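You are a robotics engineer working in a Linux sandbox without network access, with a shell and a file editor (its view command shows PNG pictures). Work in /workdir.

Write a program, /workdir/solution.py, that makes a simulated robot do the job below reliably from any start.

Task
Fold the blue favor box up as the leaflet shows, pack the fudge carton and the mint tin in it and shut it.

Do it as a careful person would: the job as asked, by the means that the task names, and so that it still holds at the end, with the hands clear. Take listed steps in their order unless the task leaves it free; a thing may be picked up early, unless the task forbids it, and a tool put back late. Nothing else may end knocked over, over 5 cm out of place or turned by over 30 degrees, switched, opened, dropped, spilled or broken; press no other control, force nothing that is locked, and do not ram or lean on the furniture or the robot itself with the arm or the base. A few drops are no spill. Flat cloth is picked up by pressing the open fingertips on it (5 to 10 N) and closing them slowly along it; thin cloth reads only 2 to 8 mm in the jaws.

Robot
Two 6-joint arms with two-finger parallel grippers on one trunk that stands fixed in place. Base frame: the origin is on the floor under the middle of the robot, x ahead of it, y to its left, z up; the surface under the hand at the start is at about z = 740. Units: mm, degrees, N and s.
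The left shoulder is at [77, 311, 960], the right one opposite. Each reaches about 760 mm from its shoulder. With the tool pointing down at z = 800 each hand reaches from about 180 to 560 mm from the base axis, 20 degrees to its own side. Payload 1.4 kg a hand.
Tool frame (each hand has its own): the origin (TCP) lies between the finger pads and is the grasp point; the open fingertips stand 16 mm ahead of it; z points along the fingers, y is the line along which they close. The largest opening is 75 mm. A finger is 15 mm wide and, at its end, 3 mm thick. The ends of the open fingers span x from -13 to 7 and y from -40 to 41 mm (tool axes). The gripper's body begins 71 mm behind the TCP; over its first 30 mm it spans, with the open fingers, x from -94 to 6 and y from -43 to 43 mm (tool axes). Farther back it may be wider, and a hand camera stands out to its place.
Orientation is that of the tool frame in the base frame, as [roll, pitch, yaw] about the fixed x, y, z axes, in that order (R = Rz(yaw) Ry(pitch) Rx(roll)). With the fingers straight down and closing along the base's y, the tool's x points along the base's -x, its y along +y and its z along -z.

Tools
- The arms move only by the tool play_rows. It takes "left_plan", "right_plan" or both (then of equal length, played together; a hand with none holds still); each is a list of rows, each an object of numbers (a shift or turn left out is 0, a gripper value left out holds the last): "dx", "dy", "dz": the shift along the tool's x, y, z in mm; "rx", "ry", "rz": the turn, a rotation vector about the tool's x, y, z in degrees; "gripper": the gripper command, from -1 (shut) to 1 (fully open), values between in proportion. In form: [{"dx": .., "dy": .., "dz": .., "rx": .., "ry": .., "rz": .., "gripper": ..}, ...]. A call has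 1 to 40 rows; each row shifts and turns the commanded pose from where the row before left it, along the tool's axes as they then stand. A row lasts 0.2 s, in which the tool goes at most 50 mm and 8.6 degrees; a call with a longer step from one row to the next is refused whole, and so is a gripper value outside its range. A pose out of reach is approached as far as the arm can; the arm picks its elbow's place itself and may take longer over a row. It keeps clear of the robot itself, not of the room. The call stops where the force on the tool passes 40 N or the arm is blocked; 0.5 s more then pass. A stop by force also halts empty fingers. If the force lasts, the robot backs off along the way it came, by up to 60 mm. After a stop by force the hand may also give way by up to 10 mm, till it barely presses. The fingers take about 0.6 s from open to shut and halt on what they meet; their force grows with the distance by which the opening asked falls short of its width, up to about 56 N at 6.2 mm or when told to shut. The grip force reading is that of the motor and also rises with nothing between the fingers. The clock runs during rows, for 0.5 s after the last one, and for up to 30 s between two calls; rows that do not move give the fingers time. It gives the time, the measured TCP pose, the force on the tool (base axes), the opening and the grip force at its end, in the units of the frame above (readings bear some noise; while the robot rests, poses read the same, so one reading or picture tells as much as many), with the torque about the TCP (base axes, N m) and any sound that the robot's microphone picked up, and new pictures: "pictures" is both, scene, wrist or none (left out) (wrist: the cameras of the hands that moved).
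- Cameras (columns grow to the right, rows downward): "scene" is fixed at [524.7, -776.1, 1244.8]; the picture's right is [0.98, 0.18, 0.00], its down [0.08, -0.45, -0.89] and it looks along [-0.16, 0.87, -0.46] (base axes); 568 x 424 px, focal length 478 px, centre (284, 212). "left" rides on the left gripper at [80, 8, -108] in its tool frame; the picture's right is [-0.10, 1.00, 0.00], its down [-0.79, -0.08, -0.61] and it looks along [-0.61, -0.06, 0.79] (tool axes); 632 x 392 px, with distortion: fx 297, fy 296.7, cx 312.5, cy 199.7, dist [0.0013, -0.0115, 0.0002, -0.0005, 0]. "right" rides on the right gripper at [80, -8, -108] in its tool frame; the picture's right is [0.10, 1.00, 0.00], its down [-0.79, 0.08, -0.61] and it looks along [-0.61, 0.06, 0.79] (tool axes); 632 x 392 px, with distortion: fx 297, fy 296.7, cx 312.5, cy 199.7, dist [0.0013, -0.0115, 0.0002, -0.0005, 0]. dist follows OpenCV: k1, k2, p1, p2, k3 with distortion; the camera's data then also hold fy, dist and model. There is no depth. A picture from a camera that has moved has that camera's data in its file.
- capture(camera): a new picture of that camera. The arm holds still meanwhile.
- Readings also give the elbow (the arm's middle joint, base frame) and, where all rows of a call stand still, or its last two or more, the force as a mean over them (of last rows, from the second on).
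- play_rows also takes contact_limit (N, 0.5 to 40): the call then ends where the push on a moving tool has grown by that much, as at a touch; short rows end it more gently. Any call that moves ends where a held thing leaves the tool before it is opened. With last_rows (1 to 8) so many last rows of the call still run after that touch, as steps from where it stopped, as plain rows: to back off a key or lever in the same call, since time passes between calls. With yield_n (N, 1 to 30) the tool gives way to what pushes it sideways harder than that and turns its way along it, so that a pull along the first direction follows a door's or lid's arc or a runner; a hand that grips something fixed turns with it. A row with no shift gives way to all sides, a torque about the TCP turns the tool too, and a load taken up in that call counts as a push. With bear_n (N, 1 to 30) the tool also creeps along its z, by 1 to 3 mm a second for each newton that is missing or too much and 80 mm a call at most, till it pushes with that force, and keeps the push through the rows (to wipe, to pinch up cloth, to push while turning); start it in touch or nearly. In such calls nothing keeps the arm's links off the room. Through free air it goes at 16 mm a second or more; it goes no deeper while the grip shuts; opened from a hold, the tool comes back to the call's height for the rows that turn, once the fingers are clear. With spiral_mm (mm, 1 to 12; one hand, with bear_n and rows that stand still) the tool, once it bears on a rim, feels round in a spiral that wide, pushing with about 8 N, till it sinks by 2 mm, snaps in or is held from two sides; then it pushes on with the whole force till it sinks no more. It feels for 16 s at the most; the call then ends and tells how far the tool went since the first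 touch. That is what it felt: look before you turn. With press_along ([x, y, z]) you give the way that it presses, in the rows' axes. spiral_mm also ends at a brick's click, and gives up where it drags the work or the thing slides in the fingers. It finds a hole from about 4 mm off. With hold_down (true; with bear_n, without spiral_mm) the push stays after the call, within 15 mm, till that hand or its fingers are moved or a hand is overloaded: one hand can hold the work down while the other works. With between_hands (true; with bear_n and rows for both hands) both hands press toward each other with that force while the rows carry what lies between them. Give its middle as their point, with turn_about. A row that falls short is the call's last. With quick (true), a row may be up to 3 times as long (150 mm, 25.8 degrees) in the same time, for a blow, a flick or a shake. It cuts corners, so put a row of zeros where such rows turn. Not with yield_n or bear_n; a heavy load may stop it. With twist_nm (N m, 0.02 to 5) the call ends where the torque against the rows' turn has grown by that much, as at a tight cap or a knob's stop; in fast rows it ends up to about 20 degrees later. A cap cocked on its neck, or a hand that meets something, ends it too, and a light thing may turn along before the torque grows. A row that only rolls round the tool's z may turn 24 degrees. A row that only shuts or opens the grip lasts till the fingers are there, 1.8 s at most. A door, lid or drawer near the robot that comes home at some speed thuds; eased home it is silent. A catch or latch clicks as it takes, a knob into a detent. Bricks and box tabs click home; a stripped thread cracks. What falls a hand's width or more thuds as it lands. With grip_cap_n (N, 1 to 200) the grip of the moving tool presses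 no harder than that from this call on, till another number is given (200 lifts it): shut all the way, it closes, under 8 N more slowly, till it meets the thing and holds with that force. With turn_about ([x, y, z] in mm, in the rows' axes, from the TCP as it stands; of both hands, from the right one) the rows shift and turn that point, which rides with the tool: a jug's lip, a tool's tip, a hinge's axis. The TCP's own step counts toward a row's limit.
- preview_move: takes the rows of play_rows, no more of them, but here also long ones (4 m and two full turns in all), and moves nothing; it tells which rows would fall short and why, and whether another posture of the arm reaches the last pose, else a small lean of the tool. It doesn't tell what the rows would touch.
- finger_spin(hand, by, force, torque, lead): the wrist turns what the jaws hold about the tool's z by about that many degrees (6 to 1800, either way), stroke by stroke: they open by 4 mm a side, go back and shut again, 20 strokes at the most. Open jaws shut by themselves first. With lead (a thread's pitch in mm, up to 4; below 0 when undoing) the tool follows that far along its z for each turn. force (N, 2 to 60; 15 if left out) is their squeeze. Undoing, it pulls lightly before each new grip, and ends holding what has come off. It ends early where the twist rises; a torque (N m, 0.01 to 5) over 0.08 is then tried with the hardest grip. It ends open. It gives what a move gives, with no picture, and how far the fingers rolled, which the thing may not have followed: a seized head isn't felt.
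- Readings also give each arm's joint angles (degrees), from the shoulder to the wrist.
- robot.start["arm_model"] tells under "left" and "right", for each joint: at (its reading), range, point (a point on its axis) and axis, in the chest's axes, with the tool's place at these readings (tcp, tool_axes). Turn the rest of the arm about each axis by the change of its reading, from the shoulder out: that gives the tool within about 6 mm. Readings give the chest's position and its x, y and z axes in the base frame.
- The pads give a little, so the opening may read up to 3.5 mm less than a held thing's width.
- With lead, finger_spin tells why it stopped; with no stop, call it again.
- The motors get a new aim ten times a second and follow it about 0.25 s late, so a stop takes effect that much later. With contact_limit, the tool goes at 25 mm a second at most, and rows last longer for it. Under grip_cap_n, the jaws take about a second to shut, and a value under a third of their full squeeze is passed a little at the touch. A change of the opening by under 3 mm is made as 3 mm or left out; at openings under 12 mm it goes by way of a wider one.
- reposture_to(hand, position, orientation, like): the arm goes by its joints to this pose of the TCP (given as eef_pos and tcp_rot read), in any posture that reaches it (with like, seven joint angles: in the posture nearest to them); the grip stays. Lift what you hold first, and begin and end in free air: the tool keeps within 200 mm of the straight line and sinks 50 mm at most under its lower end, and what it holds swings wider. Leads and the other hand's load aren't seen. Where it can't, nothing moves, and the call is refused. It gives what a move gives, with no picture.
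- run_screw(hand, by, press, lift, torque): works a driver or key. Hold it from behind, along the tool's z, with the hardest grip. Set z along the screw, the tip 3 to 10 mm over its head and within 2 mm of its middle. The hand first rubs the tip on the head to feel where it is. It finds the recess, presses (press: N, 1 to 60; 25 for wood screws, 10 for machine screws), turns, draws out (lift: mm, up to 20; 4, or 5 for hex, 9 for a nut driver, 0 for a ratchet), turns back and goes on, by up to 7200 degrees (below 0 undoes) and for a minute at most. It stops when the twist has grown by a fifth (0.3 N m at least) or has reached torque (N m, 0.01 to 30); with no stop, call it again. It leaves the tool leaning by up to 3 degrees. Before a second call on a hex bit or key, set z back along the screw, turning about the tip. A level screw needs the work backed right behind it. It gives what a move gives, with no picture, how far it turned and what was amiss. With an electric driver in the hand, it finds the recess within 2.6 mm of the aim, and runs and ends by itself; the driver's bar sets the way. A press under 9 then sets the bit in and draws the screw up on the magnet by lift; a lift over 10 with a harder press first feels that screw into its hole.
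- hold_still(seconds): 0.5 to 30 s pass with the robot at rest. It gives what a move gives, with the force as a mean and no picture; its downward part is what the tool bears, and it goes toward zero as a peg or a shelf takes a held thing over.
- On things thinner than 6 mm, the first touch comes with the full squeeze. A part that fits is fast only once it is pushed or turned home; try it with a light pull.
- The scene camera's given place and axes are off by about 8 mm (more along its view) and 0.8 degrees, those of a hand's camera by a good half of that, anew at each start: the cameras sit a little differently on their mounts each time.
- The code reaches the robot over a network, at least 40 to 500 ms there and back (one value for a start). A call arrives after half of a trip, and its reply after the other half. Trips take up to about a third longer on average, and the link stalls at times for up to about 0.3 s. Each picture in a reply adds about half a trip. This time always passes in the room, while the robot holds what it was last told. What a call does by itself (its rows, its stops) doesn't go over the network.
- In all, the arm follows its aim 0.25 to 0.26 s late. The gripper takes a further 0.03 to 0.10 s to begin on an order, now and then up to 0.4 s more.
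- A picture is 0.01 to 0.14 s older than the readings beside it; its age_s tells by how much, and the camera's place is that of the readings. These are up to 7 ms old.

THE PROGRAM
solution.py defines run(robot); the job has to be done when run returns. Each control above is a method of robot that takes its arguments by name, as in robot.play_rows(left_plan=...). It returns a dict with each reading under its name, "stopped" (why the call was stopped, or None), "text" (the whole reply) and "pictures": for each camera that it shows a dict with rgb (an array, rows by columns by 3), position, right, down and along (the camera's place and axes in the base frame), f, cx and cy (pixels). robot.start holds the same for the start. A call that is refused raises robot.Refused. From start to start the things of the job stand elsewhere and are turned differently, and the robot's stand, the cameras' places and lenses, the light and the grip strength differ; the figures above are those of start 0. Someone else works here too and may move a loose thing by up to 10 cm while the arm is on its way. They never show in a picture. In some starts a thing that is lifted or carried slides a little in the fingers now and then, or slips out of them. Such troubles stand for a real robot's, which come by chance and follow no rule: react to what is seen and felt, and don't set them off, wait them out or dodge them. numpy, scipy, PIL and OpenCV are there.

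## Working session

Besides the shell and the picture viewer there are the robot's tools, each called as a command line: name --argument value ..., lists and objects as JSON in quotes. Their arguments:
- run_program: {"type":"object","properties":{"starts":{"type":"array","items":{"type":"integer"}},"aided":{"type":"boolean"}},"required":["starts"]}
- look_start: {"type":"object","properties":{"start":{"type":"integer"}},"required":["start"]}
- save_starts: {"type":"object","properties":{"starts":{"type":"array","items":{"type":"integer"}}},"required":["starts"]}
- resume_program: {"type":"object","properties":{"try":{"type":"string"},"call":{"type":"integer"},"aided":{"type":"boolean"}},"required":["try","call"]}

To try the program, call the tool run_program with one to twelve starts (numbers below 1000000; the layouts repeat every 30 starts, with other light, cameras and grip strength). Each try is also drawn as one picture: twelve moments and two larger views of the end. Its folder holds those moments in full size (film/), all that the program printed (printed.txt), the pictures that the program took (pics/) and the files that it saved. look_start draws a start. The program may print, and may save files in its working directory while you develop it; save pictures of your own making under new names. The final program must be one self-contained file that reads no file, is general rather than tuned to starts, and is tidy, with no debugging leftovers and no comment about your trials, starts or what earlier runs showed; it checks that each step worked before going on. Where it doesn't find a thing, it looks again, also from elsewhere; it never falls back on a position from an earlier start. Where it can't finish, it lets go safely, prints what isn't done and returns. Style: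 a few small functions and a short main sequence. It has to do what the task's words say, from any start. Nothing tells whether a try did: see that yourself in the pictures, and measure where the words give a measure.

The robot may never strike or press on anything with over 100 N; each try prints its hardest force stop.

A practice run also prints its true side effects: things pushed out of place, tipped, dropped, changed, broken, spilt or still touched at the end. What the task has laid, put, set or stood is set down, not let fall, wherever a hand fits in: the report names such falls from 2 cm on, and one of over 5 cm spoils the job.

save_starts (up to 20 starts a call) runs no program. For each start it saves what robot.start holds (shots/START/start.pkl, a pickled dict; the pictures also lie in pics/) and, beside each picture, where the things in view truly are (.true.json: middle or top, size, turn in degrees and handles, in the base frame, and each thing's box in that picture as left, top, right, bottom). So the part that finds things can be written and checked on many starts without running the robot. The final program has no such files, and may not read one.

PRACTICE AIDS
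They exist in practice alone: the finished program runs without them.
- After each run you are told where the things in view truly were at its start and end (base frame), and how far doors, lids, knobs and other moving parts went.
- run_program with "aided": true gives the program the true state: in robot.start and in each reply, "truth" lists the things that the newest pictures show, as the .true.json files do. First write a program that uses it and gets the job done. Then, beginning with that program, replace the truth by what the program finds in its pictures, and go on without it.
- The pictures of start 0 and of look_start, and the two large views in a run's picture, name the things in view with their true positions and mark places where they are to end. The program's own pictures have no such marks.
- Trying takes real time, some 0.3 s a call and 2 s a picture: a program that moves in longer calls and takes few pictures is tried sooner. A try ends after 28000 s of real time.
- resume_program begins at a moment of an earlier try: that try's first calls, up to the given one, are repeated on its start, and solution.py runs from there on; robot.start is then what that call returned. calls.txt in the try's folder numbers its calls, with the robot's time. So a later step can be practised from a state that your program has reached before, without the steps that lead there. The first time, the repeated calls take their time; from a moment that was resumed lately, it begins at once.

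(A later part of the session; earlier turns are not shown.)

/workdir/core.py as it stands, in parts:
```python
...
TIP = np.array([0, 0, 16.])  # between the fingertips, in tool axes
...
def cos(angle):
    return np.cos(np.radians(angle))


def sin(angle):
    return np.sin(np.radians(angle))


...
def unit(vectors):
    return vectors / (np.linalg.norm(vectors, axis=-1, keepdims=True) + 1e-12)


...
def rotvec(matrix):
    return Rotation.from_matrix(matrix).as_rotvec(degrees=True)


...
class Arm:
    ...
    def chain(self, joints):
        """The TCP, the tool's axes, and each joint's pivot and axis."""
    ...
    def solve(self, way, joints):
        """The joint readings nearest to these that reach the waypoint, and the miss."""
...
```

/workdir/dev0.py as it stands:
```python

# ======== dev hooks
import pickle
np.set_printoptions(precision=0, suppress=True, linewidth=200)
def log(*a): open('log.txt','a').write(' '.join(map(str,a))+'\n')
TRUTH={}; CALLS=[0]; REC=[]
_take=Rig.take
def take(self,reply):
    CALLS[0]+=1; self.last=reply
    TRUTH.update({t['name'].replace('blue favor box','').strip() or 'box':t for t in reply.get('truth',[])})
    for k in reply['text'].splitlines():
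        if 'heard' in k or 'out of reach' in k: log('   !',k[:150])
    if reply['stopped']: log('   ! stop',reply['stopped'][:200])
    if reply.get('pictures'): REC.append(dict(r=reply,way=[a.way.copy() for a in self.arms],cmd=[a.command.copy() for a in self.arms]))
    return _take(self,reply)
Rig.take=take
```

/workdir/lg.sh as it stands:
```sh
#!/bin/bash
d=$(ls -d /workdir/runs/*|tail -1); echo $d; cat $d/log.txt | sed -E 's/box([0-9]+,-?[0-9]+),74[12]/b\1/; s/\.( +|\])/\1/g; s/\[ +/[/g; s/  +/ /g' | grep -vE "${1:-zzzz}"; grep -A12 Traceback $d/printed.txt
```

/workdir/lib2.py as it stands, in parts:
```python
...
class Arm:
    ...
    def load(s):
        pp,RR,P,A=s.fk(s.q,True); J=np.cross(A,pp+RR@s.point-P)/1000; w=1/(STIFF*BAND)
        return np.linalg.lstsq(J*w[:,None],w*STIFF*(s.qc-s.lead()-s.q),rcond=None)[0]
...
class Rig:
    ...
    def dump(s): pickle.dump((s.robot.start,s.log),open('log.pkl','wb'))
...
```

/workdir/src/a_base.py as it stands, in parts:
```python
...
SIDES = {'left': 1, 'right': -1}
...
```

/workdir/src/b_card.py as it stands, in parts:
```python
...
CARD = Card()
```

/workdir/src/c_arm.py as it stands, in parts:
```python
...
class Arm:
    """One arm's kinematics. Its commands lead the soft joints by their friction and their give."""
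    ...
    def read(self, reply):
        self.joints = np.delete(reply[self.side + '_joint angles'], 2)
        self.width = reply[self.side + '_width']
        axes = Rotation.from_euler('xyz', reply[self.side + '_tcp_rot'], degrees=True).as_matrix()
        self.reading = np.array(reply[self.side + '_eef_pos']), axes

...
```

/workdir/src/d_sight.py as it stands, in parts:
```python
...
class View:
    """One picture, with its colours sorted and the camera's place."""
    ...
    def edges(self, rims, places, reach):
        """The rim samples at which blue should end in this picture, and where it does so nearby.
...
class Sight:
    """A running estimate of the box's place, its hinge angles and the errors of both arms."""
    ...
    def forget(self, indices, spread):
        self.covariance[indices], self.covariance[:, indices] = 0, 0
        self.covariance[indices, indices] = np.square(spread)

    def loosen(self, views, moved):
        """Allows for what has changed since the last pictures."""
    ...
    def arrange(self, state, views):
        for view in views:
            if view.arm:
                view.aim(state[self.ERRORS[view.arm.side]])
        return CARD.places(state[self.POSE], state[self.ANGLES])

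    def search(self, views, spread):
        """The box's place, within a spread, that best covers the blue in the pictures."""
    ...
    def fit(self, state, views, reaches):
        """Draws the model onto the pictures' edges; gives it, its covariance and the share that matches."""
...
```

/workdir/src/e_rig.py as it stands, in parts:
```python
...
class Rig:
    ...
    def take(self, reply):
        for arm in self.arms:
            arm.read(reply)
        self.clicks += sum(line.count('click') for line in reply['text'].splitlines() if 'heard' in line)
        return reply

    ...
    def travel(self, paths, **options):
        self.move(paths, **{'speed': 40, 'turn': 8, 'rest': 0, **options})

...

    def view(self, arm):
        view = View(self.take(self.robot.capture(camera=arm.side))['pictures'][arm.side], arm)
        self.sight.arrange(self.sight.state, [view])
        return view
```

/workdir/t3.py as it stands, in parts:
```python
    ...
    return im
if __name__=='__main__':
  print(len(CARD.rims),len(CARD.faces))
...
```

run_program --starts '[0,4,13,22]' --aided true

```text
start 0: the program crashed; ended at 6 s after 3 calls; force stops 0; side effects: none; picture: runs/064_start0/film.png
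truly, at the start (base frame, mm): blue favor box middle [403.0, -22.0, 741.0], turned 106.0 degrees; fudge carton middle [449.0, 230.0, 749.0], turned -125.0 degrees; blue favor box inside top [401.0, -22.0, 743.0], turned 106.0 degrees; mint tin middle [407.0, -253.0, 749.0], turned -165.0 degrees; blue favor box left lid wing middle [264.0, -165.0, 741.0], turned to 0.0 degrees (shut 90.0, open 0.0); blue favor box left back ear middle [349.0, -153.0, 741.0], turned to 0.0 degrees (shut 90.0, open 0.0); blue favor box lid middle [240.0, -67.0, 741.0], turned to -0.0 degrees (shut 90.0, open 0.0); blue favor box back wall middle [319.0, -45.0, 741.0], turned to -0.0 degrees (shut 90.0, open 0.0); blue favor box left side middle [433.0, -130.0, 741.0], turned to -0.0 degrees (shut 90.0, open 0.0); blue favor box lid flap middle [165.0, -88.0, 741.0], turned to -0.0 degrees (shut 90.0, open 0.0); blue favor box right lid wing middle [210.0, 29.0, 741.0], turned to 0.0 degrees (shut 90.0, open 0.0); blue favor box left front ear middle [517.0, -106.0, 741.0], turned to -0.0 degrees (shut 90.0, open 0.0); blue favor box right back ear middle [289.0, 63.0, 741.0], turned to 0.0 degrees (shut 90.0, open 0.0); blue favor box front wall middle [487.0, 1.0, 741.0], turned to -0.0 degrees (shut 90.0, open 0.0); blue favor box right side middle [373.0, 86.0, 741.0], turned to -0.0 degrees (shut 90.0, open 0.0); blue favor box wall top middle [515.0, 9.0, 741.0], turned to -0.0 degrees (shut 90.0, open 0.0)
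truly, at the end (base frame, mm): blue favor box middle [403.0, -22.0, 741.0], turned 106.0 degrees; fudge carton middle [449.0, 230.0, 749.0], turned -125.0 degrees; blue favor box inside top [401.0, -22.0, 743.0], turned 106.0 degrees; mint tin middle [407.0, -253.0, 749.0], turned -165.0 degrees; blue favor box back wall middle [319.0, -45.0, 741.0], turned to -0.0 degrees (shut 90.0, open 0.0); blue favor box left back ear middle [349.0, -153.0, 741.0], turned to 0.0 degrees (shut 90.0, open 0.0); blue favor box left side middle [433.0, -130.0, 741.0], turned to -0.0 degrees (shut 90.0, open 0.0); blue favor box lid middle [240.0, -67.0, 741.0], turned to -0.0 degrees (shut 90.0, open 0.0); blue favor box right back ear middle [289.0, 63.0, 741.0], turned to 0.0 degrees (shut 90.0, open 0.0); blue favor box left lid wing middle [264.0, -165.0, 741.0], turned to 0.0 degrees (shut 90.0, open 0.0); blue favor box right side middle [373.0, 86.0, 741.0], turned to -0.0 degrees (shut 90.0, open 0.0); blue favor box front wall middle [487.0, 1.0, 741.0], turned to -0.0 degrees (shut 90.0, open 0.0); blue favor box right lid wing middle [210.0, 29.0, 741.0], turned to 0.0 degrees (shut 90.0, open 0.0); blue favor box left front ear middle [517.0, -106.0, 741.0], turned to -0.0 degrees (shut 90.0, open 0.0); blue favor box wall top middle [515.0, 9.0, 741.0], turned to -0.0 degrees (shut 90.0, open 0.0); blue favor box lid flap middle [165.0, -88.0, 741.0], turned to -0.0 degrees (shut 90.0, open 0.0)
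truly, parts that move: blue favor box left lid wing turns from 90 (shut) to 0 (open) degrees: 0 at the start, 0 to 0 on the way, 0 at the end; blue favor box left back ear turns from 90 (shut) to 0 (open) degrees: 0 at the start, 0 to 0 on the way, 0 at the end; blue favor box lid turns from 90 (shut) to 0 (open) degrees: -0 at the start, -0 to -0 on the way, -0 at the end; blue favor box back wall turns from 90 (shut) to 0 (open) degrees: -0 at the start, -0 to -0 on the way, -0 at the end; blue favor box left side turns from 90 (shut) to 0 (open) degrees: -0 at the start, -0 to -0 on the way, -0 at the end; blue favor box lid flap turns from 90 (shut) to 0 (open) degrees: -0 at the start, -0 to -0 on the way, -0 at the end; blue favor box right lid wing turns from 90 (shut) to 0 (open) degrees: 0 at the start, 0 to 0 on the way, 0 at the end; blue favor box left front ear turns from 90 (shut) to 0 (open) degrees: -0 at the start, -0 to -0 on the way, -0 at the end
Traceback (most recent call last):
  File "solution.py", line 534, in run
    g.travel({a:[w]},rest=3); g.view(a); n+=1
                              ~~~~~~^^^
  File "solution.py", line 497, in view
    view = View(self.take(self.robot.capture(camera=arm.side))['pictures'][arm.side], arm)
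                ~~~~~~~~~^^^^^^^^^^^^^^^^^^^^^^^^^^^^^^^^^^^^^
  File "solution.py", line 514, in take
    return _take(self,reply)
  File "solution.py", line 446, in take
    arm.read(reply)
    ~~~~~~~~^^^^^^^
  File "solution.py", line 179, in read
    self.joints = np.delete(reply[self.side + '_joint angles'], 2)
                            ~~~~~^^^^^^^^^^^^^^^^^^^^^^^^^^^^^
KeyError: 'left_joint angles'

start 4: the program crashed; ended at 6 s after 3 calls; force stops 0; side effects: none; picture: runs/064_start4/film.png
truly, at the start (base frame, mm): blue favor box middle [451.0, -55.0, 741.0], turned 96.0 degrees; fudge carton middle [336.0, 266.0, 749.0], turned -107.0 degrees; blue favor box inside top [449.0, -55.0, 743.0], turned 96.0 degrees; mint tin middle [498.0, -258.0, 749.0], turned 154.0 degrees; blue favor box right back ear middle [353.0, 48.0, 741.0], turned to 0.0 degrees (shut 90.0, open 0.0); blue favor box right lid wing middle [270.0, 28.0, 741.0], turned to 0.0 degrees (shut 90.0, open 0.0); blue favor box right side middle [440.0, 57.0, 741.0], turned to -0.0 degrees (shut 90.0, open 0.0); blue favor box back wall middle [364.0, -63.0, 741.0], turned to -0.0 degrees (shut 90.0, open 0.0); blue favor box lid middle [282.0, -71.0, 741.0], turned to -0.0 degrees (shut 90.0, open 0.0); blue favor box right front ear middle [527.0, 65.0, 741.0], turned to -0.0 degrees (shut 90.0, open 0.0); blue favor box lid flap middle [205.0, -79.0, 741.0], turned to -0.0 degrees (shut 90.0, open 0.0); blue favor box front wall middle [538.0, -47.0, 741.0], turned to -0.0 degrees (shut 90.0, open 0.0); blue favor box left lid wing middle [289.0, -172.0, 741.0], turned to 0.0 degrees (shut 90.0, open 0.0); blue favor box left back ear middle [375.0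, -175.0, 741.0], turned to 0.0 degrees (shut 90.0, open 0.0); blue favor box wall top middle [566.0, -44.0, 741.0], turned to -0.0 degrees (shut 90.0, open 0.0); blue favor box left side middle [462.0, -167.0, 741.0], turned to -0.0 degrees (shut 90.0, open 0.0)
truly, at the end (base frame, mm): blue favor box middle [451.0, -55.0, 741.0], turned 96.0 degrees; fudge carton middle [336.0, 266.0, 749.0], turned -107.0 degrees; blue favor box inside top [449.0, -55.0, 743.0], turned 96.0 degrees; mint tin middle [498.0, -258.0, 749.0], turned 154.0 degrees; blue favor box right back ear middle [353.0, 48.0, 741.0], turned to 0.0 degrees (shut 90.0, open 0.0); blue favor box right side middle [440.0, 57.0, 741.0], turned to -0.0 degrees (shut 90.0, open 0.0); blue favor box right lid wing middle [270.0, 28.0, 741.0], turned to 0.0 degrees (shut 90.0, open 0.0); blue favor box back wall middle [364.0, -63.0, 741.0], turned to -0.0 degrees (shut 90.0, open 0.0); blue favor box lid middle [282.0, -71.0, 741.0], turned to -0.0 degrees (shut 90.0, open 0.0); blue favor box right front ear middle [527.0, 65.0, 741.0], turned to -0.0 degrees (shut 90.0, open 0.0); blue favor box front wall middle [538.0, -47.0, 741.0], turned to -0.0 degrees (shut 90.0, open 0.0); blue favor box lid flap middle [205.0, -79.0, 741.0], turned to -0.0 degrees (shut 90.0, open 0.0); blue favor box left back ear middle [375.0, -175.0, 741.0], turned to 0.0 degrees (shut 90.0, open 0.0); blue favor box wall top middle [566.0, -44.0, 741.0], turned to -0.0 degrees (shut 90.0, open 0.0); blue favor box left lid wing middle [289.0, -172.0, 741.0], turned to 0.0 degrees (shut 90.0, open 0.0); blue favor box left side middle [462.0, -167.0, 741.0], turned to -0.0 degrees (shut 90.0, open 0.0)
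truly, parts that move: blue favor box right back ear turns from 90 (shut) to 0 (open) degrees: 0 at the start, 0 to 0 on the way, 0 at the end; blue favor box right lid wing turns from 90 (shut) to 0 (open) degrees: 0 at the start, 0 to 0 on the way, 0 at the end; blue favor box right side turns from 90 (shut) to 0 (open) degrees: -0 at the start, -0 to -0 on the way, -0 at the end; blue favor box back wall turns from 90 (shut) to 0 (open) degrees: -0 at the start, -0 to -0 on the way, -0 at the end; blue favor box lid turns from 90 (shut) to 0 (open) degrees: -0 at the start, -0 to -0 on the way, -0 at the end; blue favor box right front ear turns from 90 (shut) to 0 (open) degrees: -0 at the start, -0 to -0 on the way, -0 at the end; blue favor box lid flap turns from 90 (shut) to 0 (open) degrees: -0 at the start, -0 to -0 on the way, -0 at the end; blue favor box front wall turns from 90 (shut) to 0 (open) degrees: -0 at the start, -0 to -0 on the way, -0 at the end
Traceback (most recent call last):
  File "solution.py", line 534, in run
    g.travel({a:[w]},rest=3); g.view(a); n+=1
                              ~~~~~~^^^
  File "solution.py", line 497, in view
    view = View(self.take(self.robot.capture(camera=arm.side))['pictures'][arm.side], arm)
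                ~~~~~~~~~^^^^^^^^^^^^^^^^^^^^^^^^^^^^^^^^^^^^^
  File "solution.py", line 514, in take
    return _take(self,reply)
  File "solution.py", line 446, in take
    arm.read(reply)
    ~~~~~~~~^^^^^^^
  File "solution.py", line 179, in read
    self.joints = np.delete(reply[self.side + '_joint angles'], 2)
                            ~~~~~^^^^^^^^^^^^^^^^^^^^^^^^^^^^^
KeyError: 'left_joint angles'

start 13: the program crashed; ended at 6 s after 3 calls; force stops 0; side effects: none; picture: runs/064_start13/film.png
truly, at the start (base frame, mm): blue favor box middle [360.0, 47.0, 741.0], turned -88.0 degrees; fudge carton middle [484.0, 260.0, 749.0], turned 25.0 degrees; blue favor box inside top [362.0, 47.0, 743.0], turned -88.0 degrees; mint tin middle [432.0, -319.0, 749.0], turned 113.0 degrees; blue favor box right front ear middle [276.0, -67.0, 741.0], turned to -0.0 degrees (shut 90.0, open 0.0); blue favor box right side middle [363.0, -65.0, 741.0], turned to -0.0 degrees (shut 90.0, open 0.0); blue favor box wall top middle [244.0, 44.0, 741.0], turned to -0.0 degrees (shut 90.0, open 0.0); blue favor box front wall middle [273.0, 45.0, 741.0], turned to -0.0 degrees (shut 90.0, open 0.0); blue favor box inner wall middle [216.0, 43.0, 741.0], turned to -0.0 degrees (shut 90.0, open 0.0); blue favor box right back ear middle [450.0, -62.0, 741.0], turned to 0.0 degrees (shut 90.0, open 0.0); blue favor box back wall middle [447.0, 50.0, 741.0], turned to -0.0 degrees (shut 90.0, open 0.0); blue favor box left front ear middle [269.0, 157.0, 741.0], turned to -0.0 degrees (shut 90.0, open 0.0); blue favor box left side middle [357.0, 160.0, 741.0], turned to -0.0 degrees (shut 90.0, open 0.0); blue favor box right lid wing middle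 [535.0, -48.0, 741.0], turned to 0.0 degrees (shut 90.0, open 0.0); blue favor box lid middle [529.0, 52.0, 741.0], turned to -0.0 degrees (shut 90.0, open 0.0); blue favor box left back ear middle [444.0, 162.0, 741.0], turned to 0.0 degrees (shut 90.0, open 0.0)
truly, at the end (base frame, mm): blue favor box middle [360.0, 47.0, 741.0], turned -88.0 degrees; fudge carton middle [484.0, 260.0, 749.0], turned 25.0 degrees; blue favor box inside top [362.0, 47.0, 743.0], turned -88.0 degrees; mint tin middle [432.0, -319.0, 749.0], turned 113.0 degrees; blue favor box wall top middle [244.0, 44.0, 741.0], turned to -0.0 degrees (shut 90.0, open 0.0); blue favor box inner wall middle [216.0, 43.0, 741.0], turned to -0.0 degrees (shut 90.0, open 0.0); blue favor box front wall middle [273.0, 45.0, 741.0], turned to -0.0 degrees (shut 90.0, open 0.0); blue favor box left front ear middle [269.0, 157.0, 741.0], turned to -0.0 degrees (shut 90.0, open 0.0); blue favor box right front ear middle [276.0, -67.0, 741.0], turned to -0.0 degrees (shut 90.0, open 0.0); blue favor box left side middle [357.0, 160.0, 741.0], turned to -0.0 degrees (shut 90.0, open 0.0); blue favor box right side middle [363.0, -65.0, 741.0], turned to -0.0 degrees (shut 90.0, open 0.0); blue favor box back wall middle [447.0, 50.0, 741.0], turned to -0.0 degrees (shut 90.0, open 0.0); blue favor box left back ear middle [444.0, 162.0, 741.0], turned to 0.0 degrees (shut 90.0, open 0.0); blue favor box right back ear middle [450.0, -62.0, 741.0], turned to 0.0 degrees (shut 90.0, open 0.0); blue favor box lid middle [529.0, 52.0, 741.0], turned to -0.0 degrees (shut 90.0, open 0.0); blue favor box left lid wing middle [529.0, 153.0, 741.0], turned to 0.0 degrees (shut 90.0, open 0.0)
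truly, parts that move: blue favor box right front ear turns from 90 (shut) to 0 (open) degrees: -0 at the start, -0 to -0 on the way, -0 at the end; blue favor box right side turns from 90 (shut) to 0 (open) degrees: -0 at the start, -0 to -0 on the way, -0 at the end; blue favor box wall top turns from 90 (shut) to 0 (open) degrees: -0 at the start, -0 to -0 on the way, -0 at the end; blue favor box front wall turns from 90 (shut) to 0 (open) degrees: -0 at the start, -0 to -0 on the way, -0 at the end; blue favor box inner wall turns from 90 (shut) to 0 (open) degrees: -0 at the start, -0 to -0 on the way, -0 at the end; blue favor box right back ear turns from 90 (shut) to 0 (open) degrees: 0 at the start, 0 to 0 on the way, 0 at the end; blue favor box back wall turns from 90 (shut) to 0 (open) degrees: -0 at the start, -0 to -0 on the way, -0 at the end; blue favor box left front ear turns from 90 (shut) to 0 (open) degrees: -0 at the start, -0 to -0 on the way, -0 at the end
Traceback (most recent call last):
  File "solution.py", line 534, in run
    g.travel({a:[w]},rest=3); g.view(a); n+=1
                              ~~~~~~^^^
  File "solution.py", line 497, in view
    view = View(self.take(self.robot.capture(camera=arm.side))['pictures'][arm.side], arm)
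                ~~~~~~~~~^^^^^^^^^^^^^^^^^^^^^^^^^^^^^^^^^^^^^
  File "solution.py", line 514, in take
    return _take(self,reply)
  File "solution.py", line 446, in take
    arm.read(reply)
    ~~~~~~~~^^^^^^^
  File "solution.py", line 179, in read
    self.joints = np.delete(reply[self.side + '_joint angles'], 2)
                            ~~~~~^^^^^^^^^^^^^^^^^^^^^^^^^^^^^
KeyError: 'left_joint angles'

start 22: the program crashed; ended at 7 s after 3 calls; force stops 0; side effects: none; picture: runs/064_start22/film.png
truly, at the start (base frame, mm): blue favor box middle [394.0, -85.0, 741.0], turned 134.0 degrees; fudge carton middle [442.0, 228.0, 749.0], turned 127.0 degrees; blue favor box inside top [393.0, -86.0, 743.0], turned 134.0 degrees; mint tin middle [460.0, -410.0, 749.0], turned 97.0 degrees; blue favor box right side middle [316.0, -5.0, 741.0], turned to -0.0 degrees (shut 90.0, open 0.0); blue favor box right front ear middle [379.0, 56.0, 741.0], turned to -0.0 degrees (shut 90.0, open 0.0); blue favor box right back ear middle [254.0, -65.0, 741.0], turned to 0.0 degrees (shut 90.0, open 0.0); blue favor box lid middle [273.0, -203.0, 741.0], turned to -0.0 degrees (shut 90.0, open 0.0); blue favor box back wall middle [331.0, -146.0, 741.0], turned to -0.0 degrees (shut 90.0, open 0.0); blue favor box right lid wing middle [201.0, -133.0, 741.0], turned to 0.0 degrees (shut 90.0, open 0.0); blue favor box front wall middle [457.0, -24.0, 741.0], turned to -0.0 degrees (shut 90.0, open 0.0); blue favor box wall top middle [478.0, -4.0, 741.0], turned to -0.0 degrees (shut 90.0, open 0.0); blue favor box lid flap middle [217.0, -257.0, 741.0], turned to 0.0 degrees (shut 90.0, open 0.0); blue favor box left lid wing middle [340.0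, -277.0, 741.0], turned to 0.0 degrees (shut 90.0, open 0.0); blue favor box left back ear middle [410.0, -226.0, 741.0], turned to 0.0 degrees (shut 90.0, open 0.0); blue favor box inner wall middle [498.0, 15.0, 741.0], turned to -0.0 degrees (shut 90.0, open 0.0)
truly, at the end (base frame, mm): blue favor box middle [394.0, -85.0, 741.0], turned 134.0 degrees; fudge carton middle [442.0, 228.0, 749.0], turned 127.0 degrees; blue favor box inside top [393.0, -86.0, 743.0], turned 134.0 degrees; mint tin middle [460.0, -410.0, 749.0], turned 97.0 degrees; blue favor box right side middle [316.0, -5.0, 741.0], turned to -0.0 degrees (shut 90.0, open 0.0); blue favor box right back ear middle [254.0, -65.0, 741.0], turned to 0.0 degrees (shut 90.0, open 0.0); blue favor box right front ear middle [379.0, 56.0, 741.0], turned to -0.0 degrees (shut 90.0, open 0.0); blue favor box back wall middle [331.0, -146.0, 741.0], turned to -0.0 degrees (shut 90.0, open 0.0); blue favor box front wall middle [457.0, -24.0, 741.0], turned to -0.0 degrees (shut 90.0, open 0.0); blue favor box right lid wing middle [201.0, -133.0, 741.0], turned to 0.0 degrees (shut 90.0, open 0.0); blue favor box wall top middle [478.0, -4.0, 741.0], turned to -0.0 degrees (shut 90.0, open 0.0); blue favor box left lid wing middle [340.0, -277.0, 741.0], turned to 0.0 degrees (shut 90.0, open 0.0); blue favor box lid middle [273.0, -203.0, 741.0], turned to -0.0 degrees (shut 90.0, open 0.0); blue favor box inner wall middle [498.0, 15.0, 741.0], turned to -0.0 degrees (shut 90.0, open 0.0); blue favor box lid flap middle [217.0, -257.0, 741.0], turned to 0.0 degrees (shut 90.0, open 0.0); blue favor box left side middle [472.0, -166.0, 741.0], turned to -0.0 degrees (shut 90.0, open 0.0)
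truly, parts that move: blue favor box right side turns from 90 (shut) to 0 (open) degrees: -0 at the start, -0 to -0 on the way, -0 at the end; blue favor box right front ear turns from 90 (shut) to 0 (open) degrees: -0 at the start, -0 to -0 on the way, -0 at the end; blue favor box right back ear turns from 90 (shut) to 0 (open) degrees: 0 at the start, 0 to 0 on the way, 0 at the end; blue favor box lid turns from 90 (shut) to 0 (open) degrees: -0 at the start, -0 to -0 on the way, -0 at the end; blue favor box back wall turns from 90 (shut) to 0 (open) degrees: -0 at the start, -0 to -0 on the way, -0 at the end; blue favor box right lid wing turns from 90 (shut) to 0 (open) degrees: 0 at the start, 0 to 0 on the way, 0 at the end; blue favor box front wall turns from 90 (shut) to 0 (open) degrees: -0 at the start, -0 to -0 on the way, -0 at the end; blue favor box wall top turns from 90 (shut) to 0 (open) degrees: -0 at the start, -0 to -0 on the way, -0 at the end
Traceback (most recent call last):
  File "solution.py", line 534, in run
    g.travel({a:[w]},rest=3); g.view(a); n+=1
                              ~~~~~~^^^
  File "solution.py", line 497, in view
    view = View(self.take(self.robot.capture(camera=arm.side))['pictures'][arm.side], arm)
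                ~~~~~~~~~^^^^^^^^^^^^^^^^^^^^^^^^^^^^^^^^^^^^^
  File "solution.py", line 514, in take
    return _take(self,reply)
  File "solution.py", line 446, in take
    arm.read(reply)
    ~~~~~~~~^^^^^^^
  File "solution.py", line 179, in read
    self.joints = np.delete(reply[self.side + '_joint angles'], 2)
                            ~~~~~^^^^^^^^^^^^^^^^^^^^^^^^^^^^^
KeyError: 'left_joint angles'
```

```bash
cd /workdir && python3 - <<'E'
s=open('src/e_rig.py').read()
i=s.index('    def view(self, arm):')
s=s[:i]+'''    def views(self, arms):
        still = {arm.side + '_plan': [{'dx': 0.}] for arm in arms}
        pictures = self.take(self.robot.play_rows(**still, pictures='wrist'))['pictures']
        views = [View(pictures[arm.side], arm) for arm in arms]
        self.sight.arrange(self.sight.state, views)
        return views
'''
open('src/e_rig.py','w').write(s)
s=open('body.py').read().replace('g.travel({a:[w]},rest=3); g.view(a)','g.travel({a:[w]},rest=1); g.views([a])'); open('body.py','w').write(s)
E
cat src/a_base.py src/b_card.py src/c_arm.py src/d_sight.py src/e_rig.py dev0.py body.py > solution.py
```

```text
(no output)
```

run_program --starts '[4]' --aided true

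```text
start 4: the program ran to its end; ended at 140 s after 72 calls; force stops 0; side effects: none; picture: runs/065_start4/film.png
truly, at the start (base frame, mm): blue favor box middle [451.0, -55.0, 741.0], turned 96.0 degrees; fudge carton middle [336.0, 266.0, 749.0], turned -107.0 degrees; blue favor box inside top [449.0, -55.0, 743.0], turned 96.0 degrees; mint tin middle [498.0, -258.0, 749.0], turned 154.0 degrees; blue favor box right back ear middle [353.0, 48.0, 741.0], turned to 0.0 degrees (shut 90.0, open 0.0); blue favor box right lid wing middle [270.0, 28.0, 741.0], turned to 0.0 degrees (shut 90.0, open 0.0); blue favor box right side middle [440.0, 57.0, 741.0], turned to -0.0 degrees (shut 90.0, open 0.0); blue favor box back wall middle [364.0, -63.0, 741.0], turned to -0.0 degrees (shut 90.0, open 0.0); blue favor box lid middle [282.0, -71.0, 741.0], turned to -0.0 degrees (shut 90.0, open 0.0); blue favor box right front ear middle [527.0, 65.0, 741.0], turned to -0.0 degrees (shut 90.0, open 0.0); blue favor box lid flap middle [205.0, -79.0, 741.0], turned to -0.0 degrees (shut 90.0, open 0.0); blue favor box front wall middle [538.0, -47.0, 741.0], turned to -0.0 degrees (shut 90.0, open 0.0); blue favor box left lid wing middle [289.0, -172.0, 741.0], turned to 0.0 degrees (shut 90.0, open 0.0); blue favor box left back ear middle [375.0, -175.0, 741.0], turned to 0.0 degrees (shut 90.0, open 0.0); blue favor box wall top middle [566.0, -44.0, 741.0], turned to -0.0 degrees (shut 90.0, open 0.0); blue favor box left side middle [462.0, -167.0, 741.0], turned to -0.0 degrees (shut 90.0, open 0.0)
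truly, at the end (base frame, mm): blue favor box middle [451.0, -55.0, 741.0], turned 96.0 degrees; fudge carton middle [336.0, 266.0, 749.0], turned -107.0 degrees; blue favor box inside top [449.0, -55.0, 743.0], turned 96.0 degrees; mint tin middle [498.0, -258.0, 749.0], turned 154.0 degrees; blue favor box left back ear middle [375.0, -175.0, 741.0], turned to 0.0 degrees (shut 90.0, open 0.0); blue favor box left lid wing middle [289.0, -172.0, 741.0], turned to 0.0 degrees (shut 90.0, open 0.0); blue favor box left side middle [462.0, -167.0, 741.0], turned to -0.0 degrees (shut 90.0, open 0.0); blue favor box lid middle [282.0, -71.0, 741.0], turned to -0.0 degrees (shut 90.0, open 0.0); blue favor box back wall middle [364.0, -63.0, 741.0], turned to -0.0 degrees (shut 90.0, open 0.0); blue favor box left front ear middle [549.0, -158.0, 741.0], turned to -0.0 degrees (shut 90.0, open 0.0); blue favor box lid flap middle [205.0, -79.0, 741.0], turned to -0.0 degrees (shut 90.0, open 0.0); blue favor box front wall middle [538.0, -47.0, 741.0], turned to -0.0 degrees (shut 90.0, open 0.0); blue favor box right back ear middle [353.0, 48.0, 741.0], turned to 0.0 degrees (shut 90.0, open 0.0); blue favor box wall top middle [566.0, -44.0, 741.0], turned to -0.0 degrees (shut 90.0, open 0.0); blue favor box right lid wing middle [270.0, 28.0, 741.0], turned to 0.0 degrees (shut 90.0, open 0.0); blue favor box right side middle [440.0, 57.0, 741.0], turned to -0.0 degrees (shut 90.0, open 0.0)
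truly, parts that move: blue favor box right back ear turns from 90 (shut) to 0 (open) degrees: 0 at the start, 0 to 0 on the way, 0 at the end; blue favor box right lid wing turns from 90 (shut) to 0 (open) degrees: 0 at the start, 0 to 0 on the way, 0 at the end; blue favor box right side turns from 90 (shut) to 0 (open) degrees: -0 at the start, -0 to -0 on the way, -0 at the end; blue favor box back wall turns from 90 (shut) to 0 (open) degrees: -0 at the start, -0 to -0 on the way, -0 at the end; blue favor box lid turns from 90 (shut) to 0 (open) degrees: -0 at the start, -0 to -0 on the way, -0 at the end; blue favor box right front ear turns from 90 (shut) to 0 (open) degrees: -0 at the start, -0 to -0 on the way, -0 at the end; blue favor box lid flap turns from 90 (shut) to 0 (open) degrees: -0 at the start, -0 to -0 on the way, -0 at the end; blue favor box front wall turns from 90 (shut) to 0 (open) degrees: -0 at the start, -0 to -0 on the way, -0 at the end
```

```bash
cd /workdir && ./lg.sh
```

```text
/workdir/runs/065_start4
[297 -405 904] [297 -400 903]
time: 133.9
left_eef_pos: [298.2, 402.9, 906.0]
left_tcp_rot: [179.5, -0.9, -180.0]
left_ft_force: [-1.6, -1.0, -1.3]
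left_wrist_torque: [0.02, -0.09, 0.04]
left_width: 75.0
left_gripper_force: 0.0
left_joint angles: [-19.6, 9.3, 0.0, 111.8, 59.6, 90.8, -19.6]
left_elbow: [118.9, 321.1, 1221.0]
right_eef_pos: [336.1, -332.8, 900.8]
right_tcp_rot: [-179.7, 0.1, -177.7]
right_ft_force: [-4.9, 1.0, -0.8]
right_wrist_torque: [-0.07, -0.02, 0.05]
right_width: 75.0
right_gripper_force: 0.0
right_joint angles: [-5.4, 13.3, 0.0, 108.0, 58.7, 90.3, -7.7]
right_elbow: [140.0, -307.9, 1217.1]
chest position: [-0.0, -0.1, 959.9]
chest axes: [[1.0, 0.0, 0.0], [0.0, 1.0, 0.0], [0.0, 0.0, 1.0]]
[400, -300, 850] [402 -298 845] [2 6 3 -11 -3 -2]
[300, -400, 890] [299 -399 889] [-1 -3 7 -5 -4 2]
[340, -330, 880] [342 -325 876] [6 4 4 -10 -6 2]
```

run_program --starts '[13,22]' --aided true

```text
start 13: the program ran to its end; ended at 119 s after 72 calls; force stops 0; side effects: none; picture: runs/066_start13/film.png
truly, at the start (base frame, mm): blue favor box middle [360.0, 47.0, 741.0], turned -88.0 degrees; fudge carton middle [484.0, 260.0, 749.0], turned 25.0 degrees; blue favor box inside top [362.0, 47.0, 743.0], turned -88.0 degrees; mint tin middle [432.0, -319.0, 749.0], turned 113.0 degrees; blue favor box right front ear middle [276.0, -67.0, 741.0], turned to -0.0 degrees (shut 90.0, open 0.0); blue favor box right side middle [363.0, -65.0, 741.0], turned to -0.0 degrees (shut 90.0, open 0.0); blue favor box wall top middle [244.0, 44.0, 741.0], turned to -0.0 degrees (shut 90.0, open 0.0); blue favor box front wall middle [273.0, 45.0, 741.0], turned to -0.0 degrees (shut 90.0, open 0.0); blue favor box inner wall middle [216.0, 43.0, 741.0], turned to -0.0 degrees (shut 90.0, open 0.0); blue favor box right back ear middle [450.0, -62.0, 741.0], turned to 0.0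 degrees (shut 90.0, open 0.0); blue favor box back wall middle [447.0, 50.0, 741.0], turned to -0.0 degrees (shut 90.0, open 0.0); blue favor box left front ear middle [269.0, 157.0, 741.0], turned to -0.0 degrees (shut 90.0, open 0.0); blue favor box left side middle [357.0, 160.0, 741.0], turned to -0.0 degrees (shut 90.0, open 0.0); blue favor box right lid wing middle [535.0, -48.0, 741.0], turned to 0.0 degrees (shut 90.0, open 0.0); blue favor box lid middle [529.0, 52.0, 741.0], turned to -0.0 degrees (shut 90.0, open 0.0); blue favor box left back ear middle [444.0, 162.0, 741.0], turned to 0.0 degrees (shut 90.0, open 0.0)
truly, at the end (base frame, mm): blue favor box middle [360.0, 47.0, 741.0], turned -88.0 degrees; fudge carton middle [484.0, 260.0, 749.0], turned 25.0 degrees; blue favor box inside top [362.0, 47.0, 743.0], turned -88.0 degrees; mint tin middle [432.0, -319.0, 749.0], turned 113.0 degrees; blue favor box left front ear middle [269.0, 157.0, 741.0], turned to -0.0 degrees (shut 90.0, open 0.0); blue favor box left side middle [357.0, 160.0, 741.0], turned to -0.0 degrees (shut 90.0, open 0.0); blue favor box right side middle [363.0, -65.0, 741.0], turned to -0.0 degrees (shut 90.0, open 0.0); blue favor box right front ear middle [276.0, -67.0, 741.0], turned to -0.0 degrees (shut 90.0, open 0.0); blue favor box left back ear middle [444.0, 162.0, 741.0], turned to 0.0 degrees (shut 90.0, open 0.0); blue favor box right back ear middle [450.0, -62.0, 741.0], turned to 0.0 degrees (shut 90.0, open 0.0); blue favor box right lid wing middle [535.0, -48.0, 741.0], turned to 0.0 degrees (shut 90.0, open 0.0); blue favor box left lid wing middle [529.0, 153.0, 741.0], turned to 0.0 degrees (shut 90.0, open 0.0); blue favor box front wall middle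 [273.0, 45.0, 741.0], turned to -0.0 degrees (shut 90.0, open 0.0); blue favor box wall top middle [244.0, 44.0, 741.0], turned to -0.0 degrees (shut 90.0, open 0.0); blue favor box inner wall middle [216.0, 43.0, 741.0], turned to -0.0 degrees (shut 90.0, open 0.0); blue favor box back wall middle [447.0, 50.0, 741.0], turned to -0.0 degrees (shut 90.0, open 0.0)
truly, parts that move: blue favor box right front ear turns from 90 (shut) to 0 (open) degrees: -0 at the start, -0 to -0 on the way, -0 at the end; blue favor box right side turns from 90 (shut) to 0 (open) degrees: -0 at the start, -0 to -0 on the way, -0 at the end; blue favor box wall top turns from 90 (shut) to 0 (open) degrees: -0 at the start, -0 to -0 on the way, -0 at the end; blue favor box front wall turns from 90 (shut) to 0 (open) degrees: -0 at the start, -0 to -0 on the way, -0 at the end; blue favor box inner wall turns from 90 (shut) to 0 (open) degrees: -0 at the start, -0 to -0 on the way, -0 at the end; blue favor box right back ear turns from 90 (shut) to 0 (open) degrees: 0 at the start, 0 to 0 on the way, 0 at the end; blue favor box back wall turns from 90 (shut) to 0 (open) degrees: -0 at the start, -0 to -0 on the way, -0 at the end; blue favor box left front ear turns from 90 (shut) to 0 (open) degrees: -0 at the start, -0 to -0 on the way, -0 at the end

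start 22: the program ran to its end; ended at 147 s after 72 calls; force stops 0; side effects: none; picture: runs/066_start22/film.png
truly, at the start (base frame, mm): blue favor box middle [394.0, -85.0, 741.0], turned 134.0 degrees; fudge carton middle [442.0, 228.0, 749.0], turned 127.0 degrees; blue favor box inside top [393.0, -86.0, 743.0], turned 134.0 degrees; mint tin middle [460.0, -410.0, 749.0], turned 97.0 degrees; blue favor box right side middle [316.0, -5.0, 741.0], turned to -0.0 degrees (shut 90.0, open 0.0); blue favor box right front ear middle [379.0, 56.0, 741.0], turned to -0.0 degrees (shut 90.0, open 0.0); blue favor box right back ear middle [254.0, -65.0, 741.0], turned to 0.0 degrees (shut 90.0, open 0.0); blue favor box lid middle [273.0, -203.0, 741.0], turned to -0.0 degrees (shut 90.0, open 0.0); blue favor box back wall middle [331.0, -146.0, 741.0], turned to -0.0 degrees (shut 90.0, open 0.0); blue favor box right lid wing middle [201.0, -133.0, 741.0], turned to 0.0 degrees (shut 90.0, open 0.0); blue favor box front wall middle [457.0, -24.0, 741.0], turned to -0.0 degrees (shut 90.0, open 0.0); blue favor box wall top middle [478.0, -4.0, 741.0], turned to -0.0 degrees (shut 90.0, open 0.0); blue favor box lid flap middle [217.0, -257.0, 741.0], turned to 0.0 degrees (shut 90.0, open 0.0); blue favor box left lid wing middle [340.0, -277.0, 741.0], turned to 0.0 degrees (shut 90.0, open 0.0); blue favor box left back ear middle [410.0, -226.0, 741.0], turned to 0.0 degrees (shut 90.0, open 0.0); blue favor box inner wall middle [498.0, 15.0, 741.0], turned to -0.0 degrees (shut 90.0, open 0.0)
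truly, at the end (base frame, mm): blue favor box middle [394.0, -85.0, 741.0], turned 134.0 degrees; fudge carton middle [442.0, 228.0, 749.0], turned 127.0 degrees; blue favor box inside top [393.0, -86.0, 743.0], turned 134.0 degrees; mint tin middle [460.0, -410.0, 749.0], turned 97.0 degrees; blue favor box left lid wing middle [340.0, -277.0, 741.0], turned to 0.0 degrees (shut 90.0, open 0.0); blue favor box left back ear middle [410.0, -226.0, 741.0], turned to 0.0 degrees (shut 90.0, open 0.0); blue favor box lid middle [273.0, -203.0, 741.0], turned to -0.0 degrees (shut 90.0, open 0.0); blue favor box lid flap middle [217.0, -257.0, 741.0], turned to 0.0 degrees (shut 90.0, open 0.0); blue favor box back wall middle [331.0, -146.0, 741.0], turned to -0.0 degrees (shut 90.0, open 0.0); blue favor box left side middle [472.0, -166.0, 741.0], turned to -0.0 degrees (shut 90.0, open 0.0); blue favor box right lid wing middle [201.0, -133.0, 741.0], turned to 0.0 degrees (shut 90.0, open 0.0); blue favor box right back ear middle [254.0, -65.0, 741.0], turned to 0.0 degrees (shut 90.0, open 0.0); blue favor box left front ear middle [535.0, -105.0, 741.0], turned to -0.0 degrees (shut 90.0, open 0.0); blue favor box right side middle [316.0, -5.0, 741.0], turned to -0.0 degrees (shut 90.0, open 0.0); blue favor box front wall middle [457.0, -24.0, 741.0], turned to -0.0 degrees (shut 90.0, open 0.0); blue favor box wall top middle [478.0, -4.0, 741.0], turned to -0.0 degrees (shut 90.0, open 0.0)
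truly, parts that move: blue favor box right side turns from 90 (shut) to 0 (open) degrees: -0 at the start, -0 to -0 on the way, -0 at the end; blue favor box right front ear turns from 90 (shut) to 0 (open) degrees: -0 at the start, -0 to -0 on the way, -0 at the end; blue favor box right back ear turns from 90 (shut) to 0 (open) degrees: 0 at the start, 0 to 0 on the way, 0 at the end; blue favor box lid turns from 90 (shut) to 0 (open) degrees: -0 at the start, -0 to -0 on the way, -0 at the end; blue favor box back wall turns from 90 (shut) to 0 (open) degrees: -0 at the start, -0 to -0 on the way, -0 at the end; blue favor box right lid wing turns from 90 (shut) to 0 (open) degrees: 0 at the start, 0 to 0 on the way, 0 at the end; blue favor box front wall turns from 90 (shut) to 0 (open) degrees: -0 at the start, -0 to -0 on the way, -0 at the end; blue favor box wall top turns from 90 (shut) to 0 (open) degrees: -0 at the start, -0 to -0 on the way, -0 at the end
```

```bash
cd /workdir
cat src/a_base.py src/b_card.py src/c_arm.py src/d_sight.py > core.py
cat > t4.py <<'E'
import pickle,sys,time
exec(open('t3.py').read().split("if __name__")[0])
out=[]
for run in ('065_start4','066_start13','066_start22'):
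  st,rec=pickle.load(open(f'runs/{run}/log.pkl','rb')); b=[t for t in st['truth'] if t['name']=='blue favor box'][0]; true=np.r_[b['centre'][:2],b['yaw']-90]
  for k,side in enumerate(SIDES):
    A=Arm(st,side); S=Sight(); S.state[:3]=true; S.forget(np.arange(3),[.01,.01,.01]); E=S.ERRORS[side]; qs=[]
    for e in rec:
        r=e['r']
        if side not in r['pictures']: continue
        A.read(r); v=View(r['pictures'][side],A); S.loosen([v],0); S.forget(E[6:12],[2]*6); S.forget(np.arange(3,S.ANGLES.stop),.01); x=S.state.copy(); x[:3]=S.search([v],[40,40,8])
        x,C,q=S.fit(x,[v],(24,16,10,6,4,3,3)); S.arrange(x,[v]); qs.append(q)
        n=v.edges(CARD.rims,S.arrange(x,[v]),3)[3]
        if q>.4: S.state,S.covariance=x,C; out.append(dict(run=run,side=side,q=A.joints,eye=v.eye,axes=v.axes,mount=v.mount,way=e['way'][k],cmd=e['cmd'][k],n=(np.abs(n)<1.5).sum(),true=true,lens=r['pictures'][side]))
    print(run,side,np.array(qs),S.state[E[:6]])
pickle.dump(out,open('v/cal.pkl','wb'))
E
python3 t4.py
```

```text
065_start4 left [0.78 0.79 0.79 0.79 0.81 0.59 0.75 0.76 0.82 0.66 0.75 0.67 0.75 0.77 0.82 0.64] [-0.44  0.87 -0.67  2.41  1.59 -2.67]
065_start4 right [0.73 0.76 0.77 0.73 0.73 0.73 0.78 0.62 0.71 0.74 0.74 0.81 0.63 0.79 0.69 0.69] [ 1.25 -1.11  0.6  -1.37  2.12 -0.46]
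066_start13 left [0.63 0.76 0.55 0.83 0.77 0.77 0.78 0.62 0.66 0.72 0.73 0.73 0.67 0.73 0.7  0.65] [ 1.02 -1.7   2.07 -3.78  1.41  0.5 ]
066_start13 right [0.65 0.63 0.8  0.67 0.75 0.7  0.77 0.58 0.76 0.55 0.71 0.69 0.66 0.71 0.71 0.75] [ 1.43 -2.04  2.77 -3.71  0.45 -2.03]
066_start22 left [0.77 0.72 0.76 0.76 0.76 0.77 0.71 0.76 0.63 0.8  0.74 0.66 0.76 0.59 0.79 0.66] [-0.64 -0.31  0.28  0.29 -0.23 -2.57]
066_start22 right [0.75 0.59 0.73 0.68 0.62 0.74 0.64 0.66 0.67 0.73 0.7  0.63 0.76 0.67 0.68 0.73] [-1.56  1.64 -1.99  3.32 -1.1   1.05]
```

```bash
cd /workdir && cat > t5.py <<'E'
import pickle
exec(open('core.py').read())
np.set_printoptions(precision=2,suppress=True,linewidth=220)
D=pickle.load(open('v/cal.pkl','rb')); runs=sorted({d['run'] for d in D})
ST={r:pickle.load(open(f'runs/{r}/log.pkl','rb'))[0] for r in runs}; AR={(r,s):Arm(ST[r],s) for r in runs for s in SIDES}
W=np.array([1,1,1,4,4,4.])
for d in D:
    A=AR[d['run'],d['side']]; p,R,P,Ax=A.chain(d['q']); e0=p+R@d['mount'][0]; a0=R@d['mount'][1]; tip=p+R@TIP
    dR=d['axes']@a0.T; d['y']=np.r_[dR@(tip-e0)+d['eye']-tip,rotvec(dR)]
    ms=[(1.4,(P[1]+P[2])/2,2),(1.0,(P[2]+P[3])/2,3),(0.45,P[4],4),(0.4,P[5],5),(0.7,P[5]+R[:,2]*50,6)]
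    g=np.array([sum(np.cross((x-P[j])/1000,[0,0,-9.81*m_])@Ax[j] for m_,x,k in ms if k>j) for j in range(6)]); d['g']=g
    tw=lambda a,pt:np.r_[np.cross(a,tip-pt)*np.pi/180,a]; C={}; k=d['run'][-2:]+d['side'][0]
    for j in range(6):
        J=tw(Ax[j],P[j]); C[f'off{j+1}.{k}']=J; C[f'grav{j+1}']=J*g[j]; C[f'agrav{j+1}.{k}']=J*g[j]; C[f'bl{j+1}']=J*d['way'][j]; C[f'abl{j+1}.{k}']=J*d['way'][j]
        C[f'gain{j+1}.{k}']=J*(d['q'][j]-[0,35,90,40,90,0][j])/50
        for n in (1,2):
          C[f'h{n}s{j+1}.{k}']=J*sin(n*d['q'][j]); C[f'h{n}c{j+1}.{k}']=J*cos(n*d['q'][j])
        C[f'len{j+1}.{k}']=np.r_[unit((np.r_[P,[p]])[j+1]-P[j]),0,0,0]
    for j in range(3):
        C[f'camr{j}.{k}']=tw(R[:,j],e0); C[f'camt{j}.{k}']=np.r_[R[:,j],0,0,0]
        C[f'baser{j}.{k}']=tw(np.eye(3)[j],P[0]); C[f'baset{j}.{k}']=np.r_[np.eye(3)[j],0,0,0]
    C['boxr.'+k[:2]]=tw(Z,np.r_[d['true'][:2],0]); C['boxx.'+k[:2]]=np.r_[X,0,0,0]; C['boxy.'+k[:2]]=np.r_[Y,0,0,0]
    d['C']=C
y=np.concatenate([d['y']*W for d in D])
SIG=dict(off=3,camr=.6,camt=6,box=.3,grav=1,agrav=.5,bl=.5,abl=.5,gain=1,baser=.5,baset=3,h1=1,h2=1,len=2)
def run(pre,show=()):
    pre=['off','cam','box']+pre
    names=sorted({n for d in D for n in d['C'] if any(n.startswith(p) for p in pre)})
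    A=np.vstack([np.stack([d['C'].get(n,np.zeros(6))*W for n in names],1) for d in D]); sig=np.array([next(v for k,v in SIG.items() if n.startswith(k)) for n in names])
    H=A.T@A+np.diag(1/sig**2)*.5; x=np.linalg.solve(H,A.T@y); r=(y-A@x).reshape(-1,6)/W; dof=np.trace(np.linalg.solve(H,A.T@A))
    print(pre[3:],'rms',r.std(0)*np.sqrt(len(y)/(len(y)-dof)),int(dof)); 
    if show: print('    ',' '.join(f'{n}={v:.2f}' for n,v in zip(names,x) if n.startswith(show) and abs(v)>.005))
    return r
if __name__=='__main__':
  run([]); run(['grav'],('grav',)); run(['agrav']); run(['bl'],('bl',)); run(['abl']); run(['gain']); run(['base']); run(['len']); run(['h1']); run(['h2']); run(['grav','bl','base'],('grav','bl','base'))
E
python3 t5.py
```

```text
[] rms [1.94 1.85 1.86 0.37 0.34 0.32] 70
['grav'] rms [1.9  1.71 1.8  0.35 0.34 0.32] 73
     grav2=0.08 grav3=0.14 grav4=0.54 grav5=0.23
['agrav'] rms [1.69 1.67 1.51 0.37 0.36 0.33] 92
['bl'] rms [1.79 1.73 1.87 0.36 0.32 0.29] 76
     bl1=-0.17 bl2=-0.04 bl3=-0.02 bl4=-0.09 bl5=-0.07 bl6=-0.04
['abl'] rms [1.71 1.65 1.88 0.39 0.33 0.28] 105
['gain'] rms [1.51 1.55 1.67 0.37 0.34 0.3 ] 104
['base'] rms [1.35 1.3  0.98 0.3  0.26 0.28] 93
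['len'] rms [1.4  1.57 1.45 0.36 0.35 0.31] 90
['h1'] rms [1.48 1.57 1.69 0.36 0.34 0.3 ] 129
['h2'] rms [1.46 1.6  1.69 0.37 0.35 0.31] 139
['grav', 'bl', 'base'] rms [1.03 1.06 0.98 0.26 0.23 0.23] 102
     baser0.13l=0.10 baser0.13r=-0.27 baser0.22l=-0.13 baser0.22r=-0.67 baser0.t4l=0.03 baser0.t4r=-0.40 baser1.13l=-1.41 baser1.13r=-1.37 baser1.22l=-0.24 baser1.22r=-0.52 baser1.t4l=-0.84 baser1.t4r=-0.05 baser2.13r=0.01 baser2.22r=-0.02 baser2.t4l=0.01 baser2.t4r=0.04 baset0.13l=-12.08 baset0.13r=-9.43 baset0.22l=4.43 baset0.22r=13.32 baset0.t4l=9.84 baset0.t4r=-3.98 baset1.13l=-0.66 baset1.13r=-0.01 baset1.22l=-0.43 baset1.22r=1.04 baset1.t4l=-5.22 baset1.t4r=-3.28 baset2.13l=-0.45 baset2.13r=-0.21 baset2.22l=-1.54 baset2.22r=0.82 baset2.t4l=-1.08 baset2.t4r=4.97 bl1=-0.16 bl2=-0.07 bl3=-0.03 bl4=-0.08 bl5=-0.08 bl6=-0.04 grav2=0.06 grav3=0.09 grav4=0.43 grav5=0.69
```

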